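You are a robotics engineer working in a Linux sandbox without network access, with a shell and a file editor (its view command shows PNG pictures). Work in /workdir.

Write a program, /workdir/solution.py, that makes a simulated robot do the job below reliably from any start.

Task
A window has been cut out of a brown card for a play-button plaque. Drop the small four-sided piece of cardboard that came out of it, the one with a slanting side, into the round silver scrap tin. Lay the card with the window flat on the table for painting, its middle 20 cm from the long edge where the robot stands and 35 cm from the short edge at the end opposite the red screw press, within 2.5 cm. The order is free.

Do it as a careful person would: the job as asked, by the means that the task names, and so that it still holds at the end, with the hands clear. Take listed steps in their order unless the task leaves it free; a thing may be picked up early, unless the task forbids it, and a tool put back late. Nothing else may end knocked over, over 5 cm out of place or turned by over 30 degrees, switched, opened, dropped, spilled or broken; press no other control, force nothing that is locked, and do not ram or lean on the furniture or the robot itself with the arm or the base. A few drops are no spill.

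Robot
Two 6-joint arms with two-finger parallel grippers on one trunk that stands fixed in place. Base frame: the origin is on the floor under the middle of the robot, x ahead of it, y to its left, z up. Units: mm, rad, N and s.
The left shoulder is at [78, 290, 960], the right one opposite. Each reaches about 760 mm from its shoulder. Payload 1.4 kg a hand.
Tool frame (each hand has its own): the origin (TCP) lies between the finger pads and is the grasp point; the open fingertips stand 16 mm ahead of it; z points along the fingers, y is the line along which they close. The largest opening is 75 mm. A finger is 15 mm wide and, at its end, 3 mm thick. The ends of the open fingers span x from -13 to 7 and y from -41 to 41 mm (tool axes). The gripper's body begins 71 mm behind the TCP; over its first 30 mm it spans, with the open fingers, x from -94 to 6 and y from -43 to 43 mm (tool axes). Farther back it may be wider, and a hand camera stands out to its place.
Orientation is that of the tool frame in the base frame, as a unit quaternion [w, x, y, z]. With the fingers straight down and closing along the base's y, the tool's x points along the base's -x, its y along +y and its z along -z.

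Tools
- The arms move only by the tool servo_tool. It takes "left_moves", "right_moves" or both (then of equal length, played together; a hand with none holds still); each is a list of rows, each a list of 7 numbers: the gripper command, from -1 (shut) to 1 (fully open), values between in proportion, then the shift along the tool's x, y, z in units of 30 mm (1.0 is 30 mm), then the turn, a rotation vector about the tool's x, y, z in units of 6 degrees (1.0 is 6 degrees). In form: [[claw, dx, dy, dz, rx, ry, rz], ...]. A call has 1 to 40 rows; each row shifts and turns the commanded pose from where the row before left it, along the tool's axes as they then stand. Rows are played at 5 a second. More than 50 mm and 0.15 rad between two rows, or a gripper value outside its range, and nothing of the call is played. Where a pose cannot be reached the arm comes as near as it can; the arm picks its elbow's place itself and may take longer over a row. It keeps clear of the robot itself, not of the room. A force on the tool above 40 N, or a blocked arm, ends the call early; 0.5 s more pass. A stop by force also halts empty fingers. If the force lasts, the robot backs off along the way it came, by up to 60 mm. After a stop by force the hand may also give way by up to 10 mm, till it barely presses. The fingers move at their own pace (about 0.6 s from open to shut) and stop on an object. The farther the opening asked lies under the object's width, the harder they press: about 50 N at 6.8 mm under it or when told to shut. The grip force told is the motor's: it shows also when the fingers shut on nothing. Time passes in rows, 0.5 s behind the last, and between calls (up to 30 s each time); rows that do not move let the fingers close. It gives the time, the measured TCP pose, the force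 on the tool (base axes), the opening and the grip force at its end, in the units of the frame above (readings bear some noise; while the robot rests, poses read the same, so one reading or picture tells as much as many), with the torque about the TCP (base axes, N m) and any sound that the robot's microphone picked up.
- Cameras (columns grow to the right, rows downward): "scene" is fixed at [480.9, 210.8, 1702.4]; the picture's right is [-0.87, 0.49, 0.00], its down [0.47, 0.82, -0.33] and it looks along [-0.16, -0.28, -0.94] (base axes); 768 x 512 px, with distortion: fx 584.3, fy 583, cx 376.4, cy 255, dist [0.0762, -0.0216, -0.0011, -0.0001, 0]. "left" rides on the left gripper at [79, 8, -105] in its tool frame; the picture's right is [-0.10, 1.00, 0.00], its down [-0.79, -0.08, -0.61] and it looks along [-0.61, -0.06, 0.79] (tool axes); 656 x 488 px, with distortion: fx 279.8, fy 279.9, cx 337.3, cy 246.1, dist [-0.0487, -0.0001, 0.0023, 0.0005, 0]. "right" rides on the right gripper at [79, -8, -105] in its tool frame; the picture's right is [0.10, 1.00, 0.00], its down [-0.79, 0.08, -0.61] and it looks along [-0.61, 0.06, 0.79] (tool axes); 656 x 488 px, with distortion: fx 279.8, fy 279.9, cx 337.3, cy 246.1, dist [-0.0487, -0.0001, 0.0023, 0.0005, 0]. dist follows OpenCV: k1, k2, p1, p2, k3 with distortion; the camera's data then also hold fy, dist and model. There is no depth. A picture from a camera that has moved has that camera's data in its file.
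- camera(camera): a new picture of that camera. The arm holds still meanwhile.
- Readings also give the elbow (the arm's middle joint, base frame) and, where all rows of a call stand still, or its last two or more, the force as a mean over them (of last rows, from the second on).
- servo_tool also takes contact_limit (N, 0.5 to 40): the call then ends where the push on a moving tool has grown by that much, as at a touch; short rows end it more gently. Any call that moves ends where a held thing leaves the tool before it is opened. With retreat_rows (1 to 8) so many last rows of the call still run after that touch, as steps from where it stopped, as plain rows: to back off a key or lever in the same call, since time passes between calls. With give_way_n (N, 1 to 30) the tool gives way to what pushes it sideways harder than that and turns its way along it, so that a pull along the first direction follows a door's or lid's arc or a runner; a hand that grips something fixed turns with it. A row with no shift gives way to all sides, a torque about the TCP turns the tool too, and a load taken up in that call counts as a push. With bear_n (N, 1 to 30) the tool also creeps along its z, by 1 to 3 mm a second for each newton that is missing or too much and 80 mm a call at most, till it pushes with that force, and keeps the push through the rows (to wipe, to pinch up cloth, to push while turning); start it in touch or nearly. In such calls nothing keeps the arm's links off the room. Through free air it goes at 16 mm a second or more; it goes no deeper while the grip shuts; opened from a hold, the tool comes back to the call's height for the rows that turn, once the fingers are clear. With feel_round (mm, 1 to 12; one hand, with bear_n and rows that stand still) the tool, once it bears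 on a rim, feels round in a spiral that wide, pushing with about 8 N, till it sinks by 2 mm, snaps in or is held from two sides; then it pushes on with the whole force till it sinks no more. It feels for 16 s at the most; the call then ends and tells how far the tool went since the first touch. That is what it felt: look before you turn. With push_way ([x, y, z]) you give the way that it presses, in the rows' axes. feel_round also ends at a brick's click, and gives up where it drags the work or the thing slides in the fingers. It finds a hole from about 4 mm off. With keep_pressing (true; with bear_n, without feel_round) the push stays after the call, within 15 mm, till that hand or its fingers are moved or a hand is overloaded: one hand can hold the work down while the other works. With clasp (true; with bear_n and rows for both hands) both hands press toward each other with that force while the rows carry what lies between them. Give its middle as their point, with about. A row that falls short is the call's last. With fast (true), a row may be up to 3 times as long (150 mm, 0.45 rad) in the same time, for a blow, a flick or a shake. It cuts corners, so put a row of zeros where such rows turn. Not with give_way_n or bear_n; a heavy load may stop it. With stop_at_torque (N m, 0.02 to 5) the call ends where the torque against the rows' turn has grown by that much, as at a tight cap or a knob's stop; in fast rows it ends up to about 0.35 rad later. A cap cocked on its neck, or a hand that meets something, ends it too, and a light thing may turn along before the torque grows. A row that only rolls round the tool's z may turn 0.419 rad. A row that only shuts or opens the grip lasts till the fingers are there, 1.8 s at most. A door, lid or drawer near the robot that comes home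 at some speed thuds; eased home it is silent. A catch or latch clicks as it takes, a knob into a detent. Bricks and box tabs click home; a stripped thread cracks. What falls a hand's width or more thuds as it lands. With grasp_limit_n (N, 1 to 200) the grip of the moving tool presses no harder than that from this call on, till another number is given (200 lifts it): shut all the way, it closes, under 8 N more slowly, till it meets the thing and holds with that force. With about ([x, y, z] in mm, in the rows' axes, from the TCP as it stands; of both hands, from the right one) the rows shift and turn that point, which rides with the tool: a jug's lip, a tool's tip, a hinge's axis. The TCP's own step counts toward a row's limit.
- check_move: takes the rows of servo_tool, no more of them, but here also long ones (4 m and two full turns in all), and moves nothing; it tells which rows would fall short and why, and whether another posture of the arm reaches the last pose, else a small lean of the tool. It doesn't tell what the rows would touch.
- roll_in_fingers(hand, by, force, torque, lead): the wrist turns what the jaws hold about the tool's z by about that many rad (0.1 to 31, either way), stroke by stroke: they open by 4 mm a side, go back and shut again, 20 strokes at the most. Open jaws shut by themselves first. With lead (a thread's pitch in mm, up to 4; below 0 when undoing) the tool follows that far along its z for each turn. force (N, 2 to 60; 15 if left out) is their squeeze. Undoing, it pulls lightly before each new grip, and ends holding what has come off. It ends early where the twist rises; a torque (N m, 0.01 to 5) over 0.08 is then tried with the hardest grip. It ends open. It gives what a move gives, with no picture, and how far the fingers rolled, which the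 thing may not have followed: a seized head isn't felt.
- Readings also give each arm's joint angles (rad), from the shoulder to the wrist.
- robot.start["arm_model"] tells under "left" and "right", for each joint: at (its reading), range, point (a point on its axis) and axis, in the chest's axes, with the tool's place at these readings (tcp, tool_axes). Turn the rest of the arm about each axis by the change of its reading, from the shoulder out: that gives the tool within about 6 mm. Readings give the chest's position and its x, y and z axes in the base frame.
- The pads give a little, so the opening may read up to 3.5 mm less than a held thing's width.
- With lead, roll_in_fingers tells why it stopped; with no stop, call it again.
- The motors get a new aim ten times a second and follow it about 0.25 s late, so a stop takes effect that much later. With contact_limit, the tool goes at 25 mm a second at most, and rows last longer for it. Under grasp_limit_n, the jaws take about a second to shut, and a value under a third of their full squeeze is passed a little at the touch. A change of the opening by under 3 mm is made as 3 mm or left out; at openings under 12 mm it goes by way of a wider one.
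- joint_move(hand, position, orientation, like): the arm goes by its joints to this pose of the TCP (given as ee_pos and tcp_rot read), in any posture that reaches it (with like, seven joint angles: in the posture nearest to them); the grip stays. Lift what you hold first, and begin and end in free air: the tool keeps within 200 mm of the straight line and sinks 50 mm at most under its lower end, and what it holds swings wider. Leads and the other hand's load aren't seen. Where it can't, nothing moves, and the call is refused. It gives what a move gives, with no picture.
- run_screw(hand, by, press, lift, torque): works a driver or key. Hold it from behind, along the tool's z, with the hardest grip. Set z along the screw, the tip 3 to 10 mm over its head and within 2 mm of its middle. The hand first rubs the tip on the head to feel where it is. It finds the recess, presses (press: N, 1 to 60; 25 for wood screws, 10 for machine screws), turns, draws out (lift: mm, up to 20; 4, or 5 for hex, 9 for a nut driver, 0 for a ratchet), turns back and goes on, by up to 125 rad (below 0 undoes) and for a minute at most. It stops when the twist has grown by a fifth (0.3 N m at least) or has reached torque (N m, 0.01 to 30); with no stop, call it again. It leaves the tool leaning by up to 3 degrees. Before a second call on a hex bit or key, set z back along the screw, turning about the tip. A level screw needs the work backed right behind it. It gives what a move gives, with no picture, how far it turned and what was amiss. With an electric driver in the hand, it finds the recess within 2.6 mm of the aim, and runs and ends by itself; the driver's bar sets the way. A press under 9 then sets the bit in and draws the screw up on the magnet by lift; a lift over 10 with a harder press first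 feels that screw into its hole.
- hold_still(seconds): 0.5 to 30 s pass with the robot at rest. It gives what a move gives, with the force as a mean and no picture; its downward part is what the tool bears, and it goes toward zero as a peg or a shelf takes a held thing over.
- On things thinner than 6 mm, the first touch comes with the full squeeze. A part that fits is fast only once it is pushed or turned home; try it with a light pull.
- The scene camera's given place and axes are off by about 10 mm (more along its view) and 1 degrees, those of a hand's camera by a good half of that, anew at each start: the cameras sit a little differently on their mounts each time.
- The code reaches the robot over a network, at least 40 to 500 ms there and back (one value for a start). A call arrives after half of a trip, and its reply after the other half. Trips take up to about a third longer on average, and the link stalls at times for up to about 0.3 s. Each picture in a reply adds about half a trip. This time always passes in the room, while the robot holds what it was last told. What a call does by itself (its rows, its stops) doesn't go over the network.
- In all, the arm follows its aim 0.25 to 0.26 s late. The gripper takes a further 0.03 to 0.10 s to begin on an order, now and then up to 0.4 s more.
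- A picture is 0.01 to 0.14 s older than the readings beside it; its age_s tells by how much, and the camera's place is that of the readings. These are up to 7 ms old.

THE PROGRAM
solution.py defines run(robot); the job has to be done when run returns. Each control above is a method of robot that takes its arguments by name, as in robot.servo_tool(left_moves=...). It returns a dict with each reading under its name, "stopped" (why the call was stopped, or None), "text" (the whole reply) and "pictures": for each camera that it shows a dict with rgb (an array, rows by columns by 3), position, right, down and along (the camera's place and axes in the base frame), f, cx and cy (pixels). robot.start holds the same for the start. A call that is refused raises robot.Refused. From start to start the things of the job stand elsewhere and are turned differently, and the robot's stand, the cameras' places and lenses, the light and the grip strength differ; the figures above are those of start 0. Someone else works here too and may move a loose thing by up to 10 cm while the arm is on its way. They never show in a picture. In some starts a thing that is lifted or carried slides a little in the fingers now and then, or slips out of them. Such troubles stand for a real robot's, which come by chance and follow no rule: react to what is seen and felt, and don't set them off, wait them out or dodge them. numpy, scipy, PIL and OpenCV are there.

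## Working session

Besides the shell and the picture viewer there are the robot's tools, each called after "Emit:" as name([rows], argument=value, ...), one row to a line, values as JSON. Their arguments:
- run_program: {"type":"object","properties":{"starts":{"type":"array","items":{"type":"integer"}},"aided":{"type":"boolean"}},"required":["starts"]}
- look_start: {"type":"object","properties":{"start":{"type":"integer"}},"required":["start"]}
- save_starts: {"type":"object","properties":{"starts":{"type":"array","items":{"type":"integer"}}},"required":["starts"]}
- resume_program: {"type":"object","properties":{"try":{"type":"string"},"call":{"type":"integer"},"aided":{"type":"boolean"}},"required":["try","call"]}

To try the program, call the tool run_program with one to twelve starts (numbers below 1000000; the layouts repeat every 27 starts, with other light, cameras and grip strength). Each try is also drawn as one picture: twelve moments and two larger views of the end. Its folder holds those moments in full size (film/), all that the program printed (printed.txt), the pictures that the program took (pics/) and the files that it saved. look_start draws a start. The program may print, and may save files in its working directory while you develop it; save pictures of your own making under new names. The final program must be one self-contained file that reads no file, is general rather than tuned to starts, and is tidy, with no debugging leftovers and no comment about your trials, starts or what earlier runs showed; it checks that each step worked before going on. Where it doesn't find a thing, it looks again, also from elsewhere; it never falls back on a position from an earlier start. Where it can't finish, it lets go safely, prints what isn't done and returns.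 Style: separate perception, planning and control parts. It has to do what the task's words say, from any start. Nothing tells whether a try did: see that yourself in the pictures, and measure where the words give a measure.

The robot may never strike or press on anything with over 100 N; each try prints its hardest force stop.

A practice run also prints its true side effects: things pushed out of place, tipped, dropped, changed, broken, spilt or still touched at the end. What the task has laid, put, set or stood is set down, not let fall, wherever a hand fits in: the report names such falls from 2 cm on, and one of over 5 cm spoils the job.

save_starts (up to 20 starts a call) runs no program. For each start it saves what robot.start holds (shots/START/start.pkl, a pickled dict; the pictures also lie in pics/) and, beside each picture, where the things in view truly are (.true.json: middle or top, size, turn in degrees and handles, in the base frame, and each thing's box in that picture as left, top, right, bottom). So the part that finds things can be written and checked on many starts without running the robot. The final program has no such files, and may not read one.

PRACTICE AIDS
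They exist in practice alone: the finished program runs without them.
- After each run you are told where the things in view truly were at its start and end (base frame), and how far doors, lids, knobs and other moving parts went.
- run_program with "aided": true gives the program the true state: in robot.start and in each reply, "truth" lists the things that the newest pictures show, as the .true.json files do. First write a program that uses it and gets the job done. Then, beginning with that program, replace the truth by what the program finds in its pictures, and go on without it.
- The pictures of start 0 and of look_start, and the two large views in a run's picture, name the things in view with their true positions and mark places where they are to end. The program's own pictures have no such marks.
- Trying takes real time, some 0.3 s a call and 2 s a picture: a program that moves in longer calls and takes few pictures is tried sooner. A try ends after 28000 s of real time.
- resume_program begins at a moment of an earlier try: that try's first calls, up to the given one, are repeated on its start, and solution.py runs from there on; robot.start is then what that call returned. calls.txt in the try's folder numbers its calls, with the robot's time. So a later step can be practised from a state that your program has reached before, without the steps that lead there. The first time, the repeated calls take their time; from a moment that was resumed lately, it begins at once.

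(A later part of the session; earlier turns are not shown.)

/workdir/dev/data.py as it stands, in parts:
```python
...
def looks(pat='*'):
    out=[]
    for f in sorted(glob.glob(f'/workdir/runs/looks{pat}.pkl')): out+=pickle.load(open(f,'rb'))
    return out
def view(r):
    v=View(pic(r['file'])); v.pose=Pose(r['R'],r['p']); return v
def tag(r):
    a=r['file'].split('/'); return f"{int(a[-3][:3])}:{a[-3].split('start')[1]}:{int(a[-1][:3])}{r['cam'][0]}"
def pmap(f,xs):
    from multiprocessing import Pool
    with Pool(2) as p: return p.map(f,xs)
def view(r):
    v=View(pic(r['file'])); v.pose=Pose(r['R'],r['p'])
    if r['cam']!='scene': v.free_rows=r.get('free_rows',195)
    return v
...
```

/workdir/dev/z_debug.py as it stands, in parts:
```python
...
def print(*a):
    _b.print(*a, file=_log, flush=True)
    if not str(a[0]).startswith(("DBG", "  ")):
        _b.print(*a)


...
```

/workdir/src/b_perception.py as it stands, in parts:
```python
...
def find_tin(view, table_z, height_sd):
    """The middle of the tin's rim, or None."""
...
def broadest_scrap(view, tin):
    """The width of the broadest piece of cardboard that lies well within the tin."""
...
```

View /workdir/view/a.png

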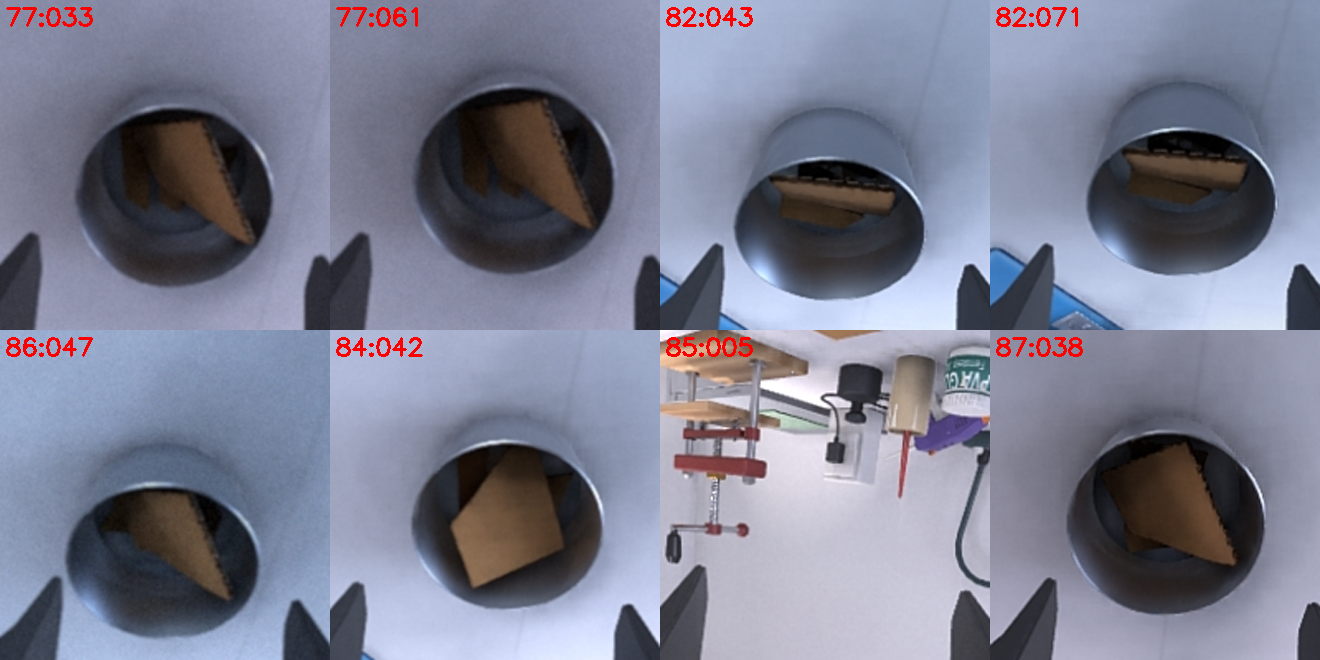

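```bash
cd /workdir && cat > dev/tsc.py <<'E'
import os; os.environ['OMP_NUM_THREADS']='1'
import sys;sys.path.insert(0,'/workdir/dev')
from data import *
cv2.setNumThreads(1)
def one(r):
    v=view(r); t=find_tin(v,r['z'],15.)
    if t is None: return None
    c=r['truth'].get('cardboard cut-out')
    return tag(r),(c[0][2]>770 if c is not None else r['index']>10),round(broadest_scrap(v,t))
L=[r for r in looks('0[12][012346789]') if r['cam']=='scene' and r['z'] and 'index' in r]
R=[x for x in pmap(one,L) if x]
print('not in',sorted(x[2] for x in R if not x[1])); print('in',[(x[0],x[2]) for x in R if x[1]])
E
python3 dev/tsc.py
```

```text
not in [9, 10, 10, 10, 10, 10, 10, 10, 10, 10, 10, 10, 10, 11, 11, 11, 11, 11, 11, 11, 11, 11, 11, 11, 11, 11, 11, 11, 11, 12, 12, 12, 12, 12, 12, 12, 12, 12, 12, 12, 12, 12, 12, 12, 12, 12, 12, 12, 12, 12, 12, 12, 12, 12, 12, 12, 12, 12, 12, 12, 12, 12, 12, 12, 12, 12, 12, 12, 12, 12, 12, 12, 12, 12, 12, 12, 12, 12, 12, 13, 13, 13, 13, 13, 13, 13, 13, 13, 13, 13, 13, 13, 13, 13, 13, 13, 15, 16, 17]
in [('18:58:60s', 32), ('18:58:67s', 32), ('18:58:74s', 32), ('18:58:81s', 32), ('18:58:88s', 31), ('18:58:95s', 31), ('18:58:102s', 32), ('22:77:36s', 20), ('22:82:46s', 30), ('22:82:74s', 30), ('22:82:101s', 30), ('22:82:127s', 30), ('22:82:152s', 30), ('22:82:177s', 30), ('22:82:201s', 30)]
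```

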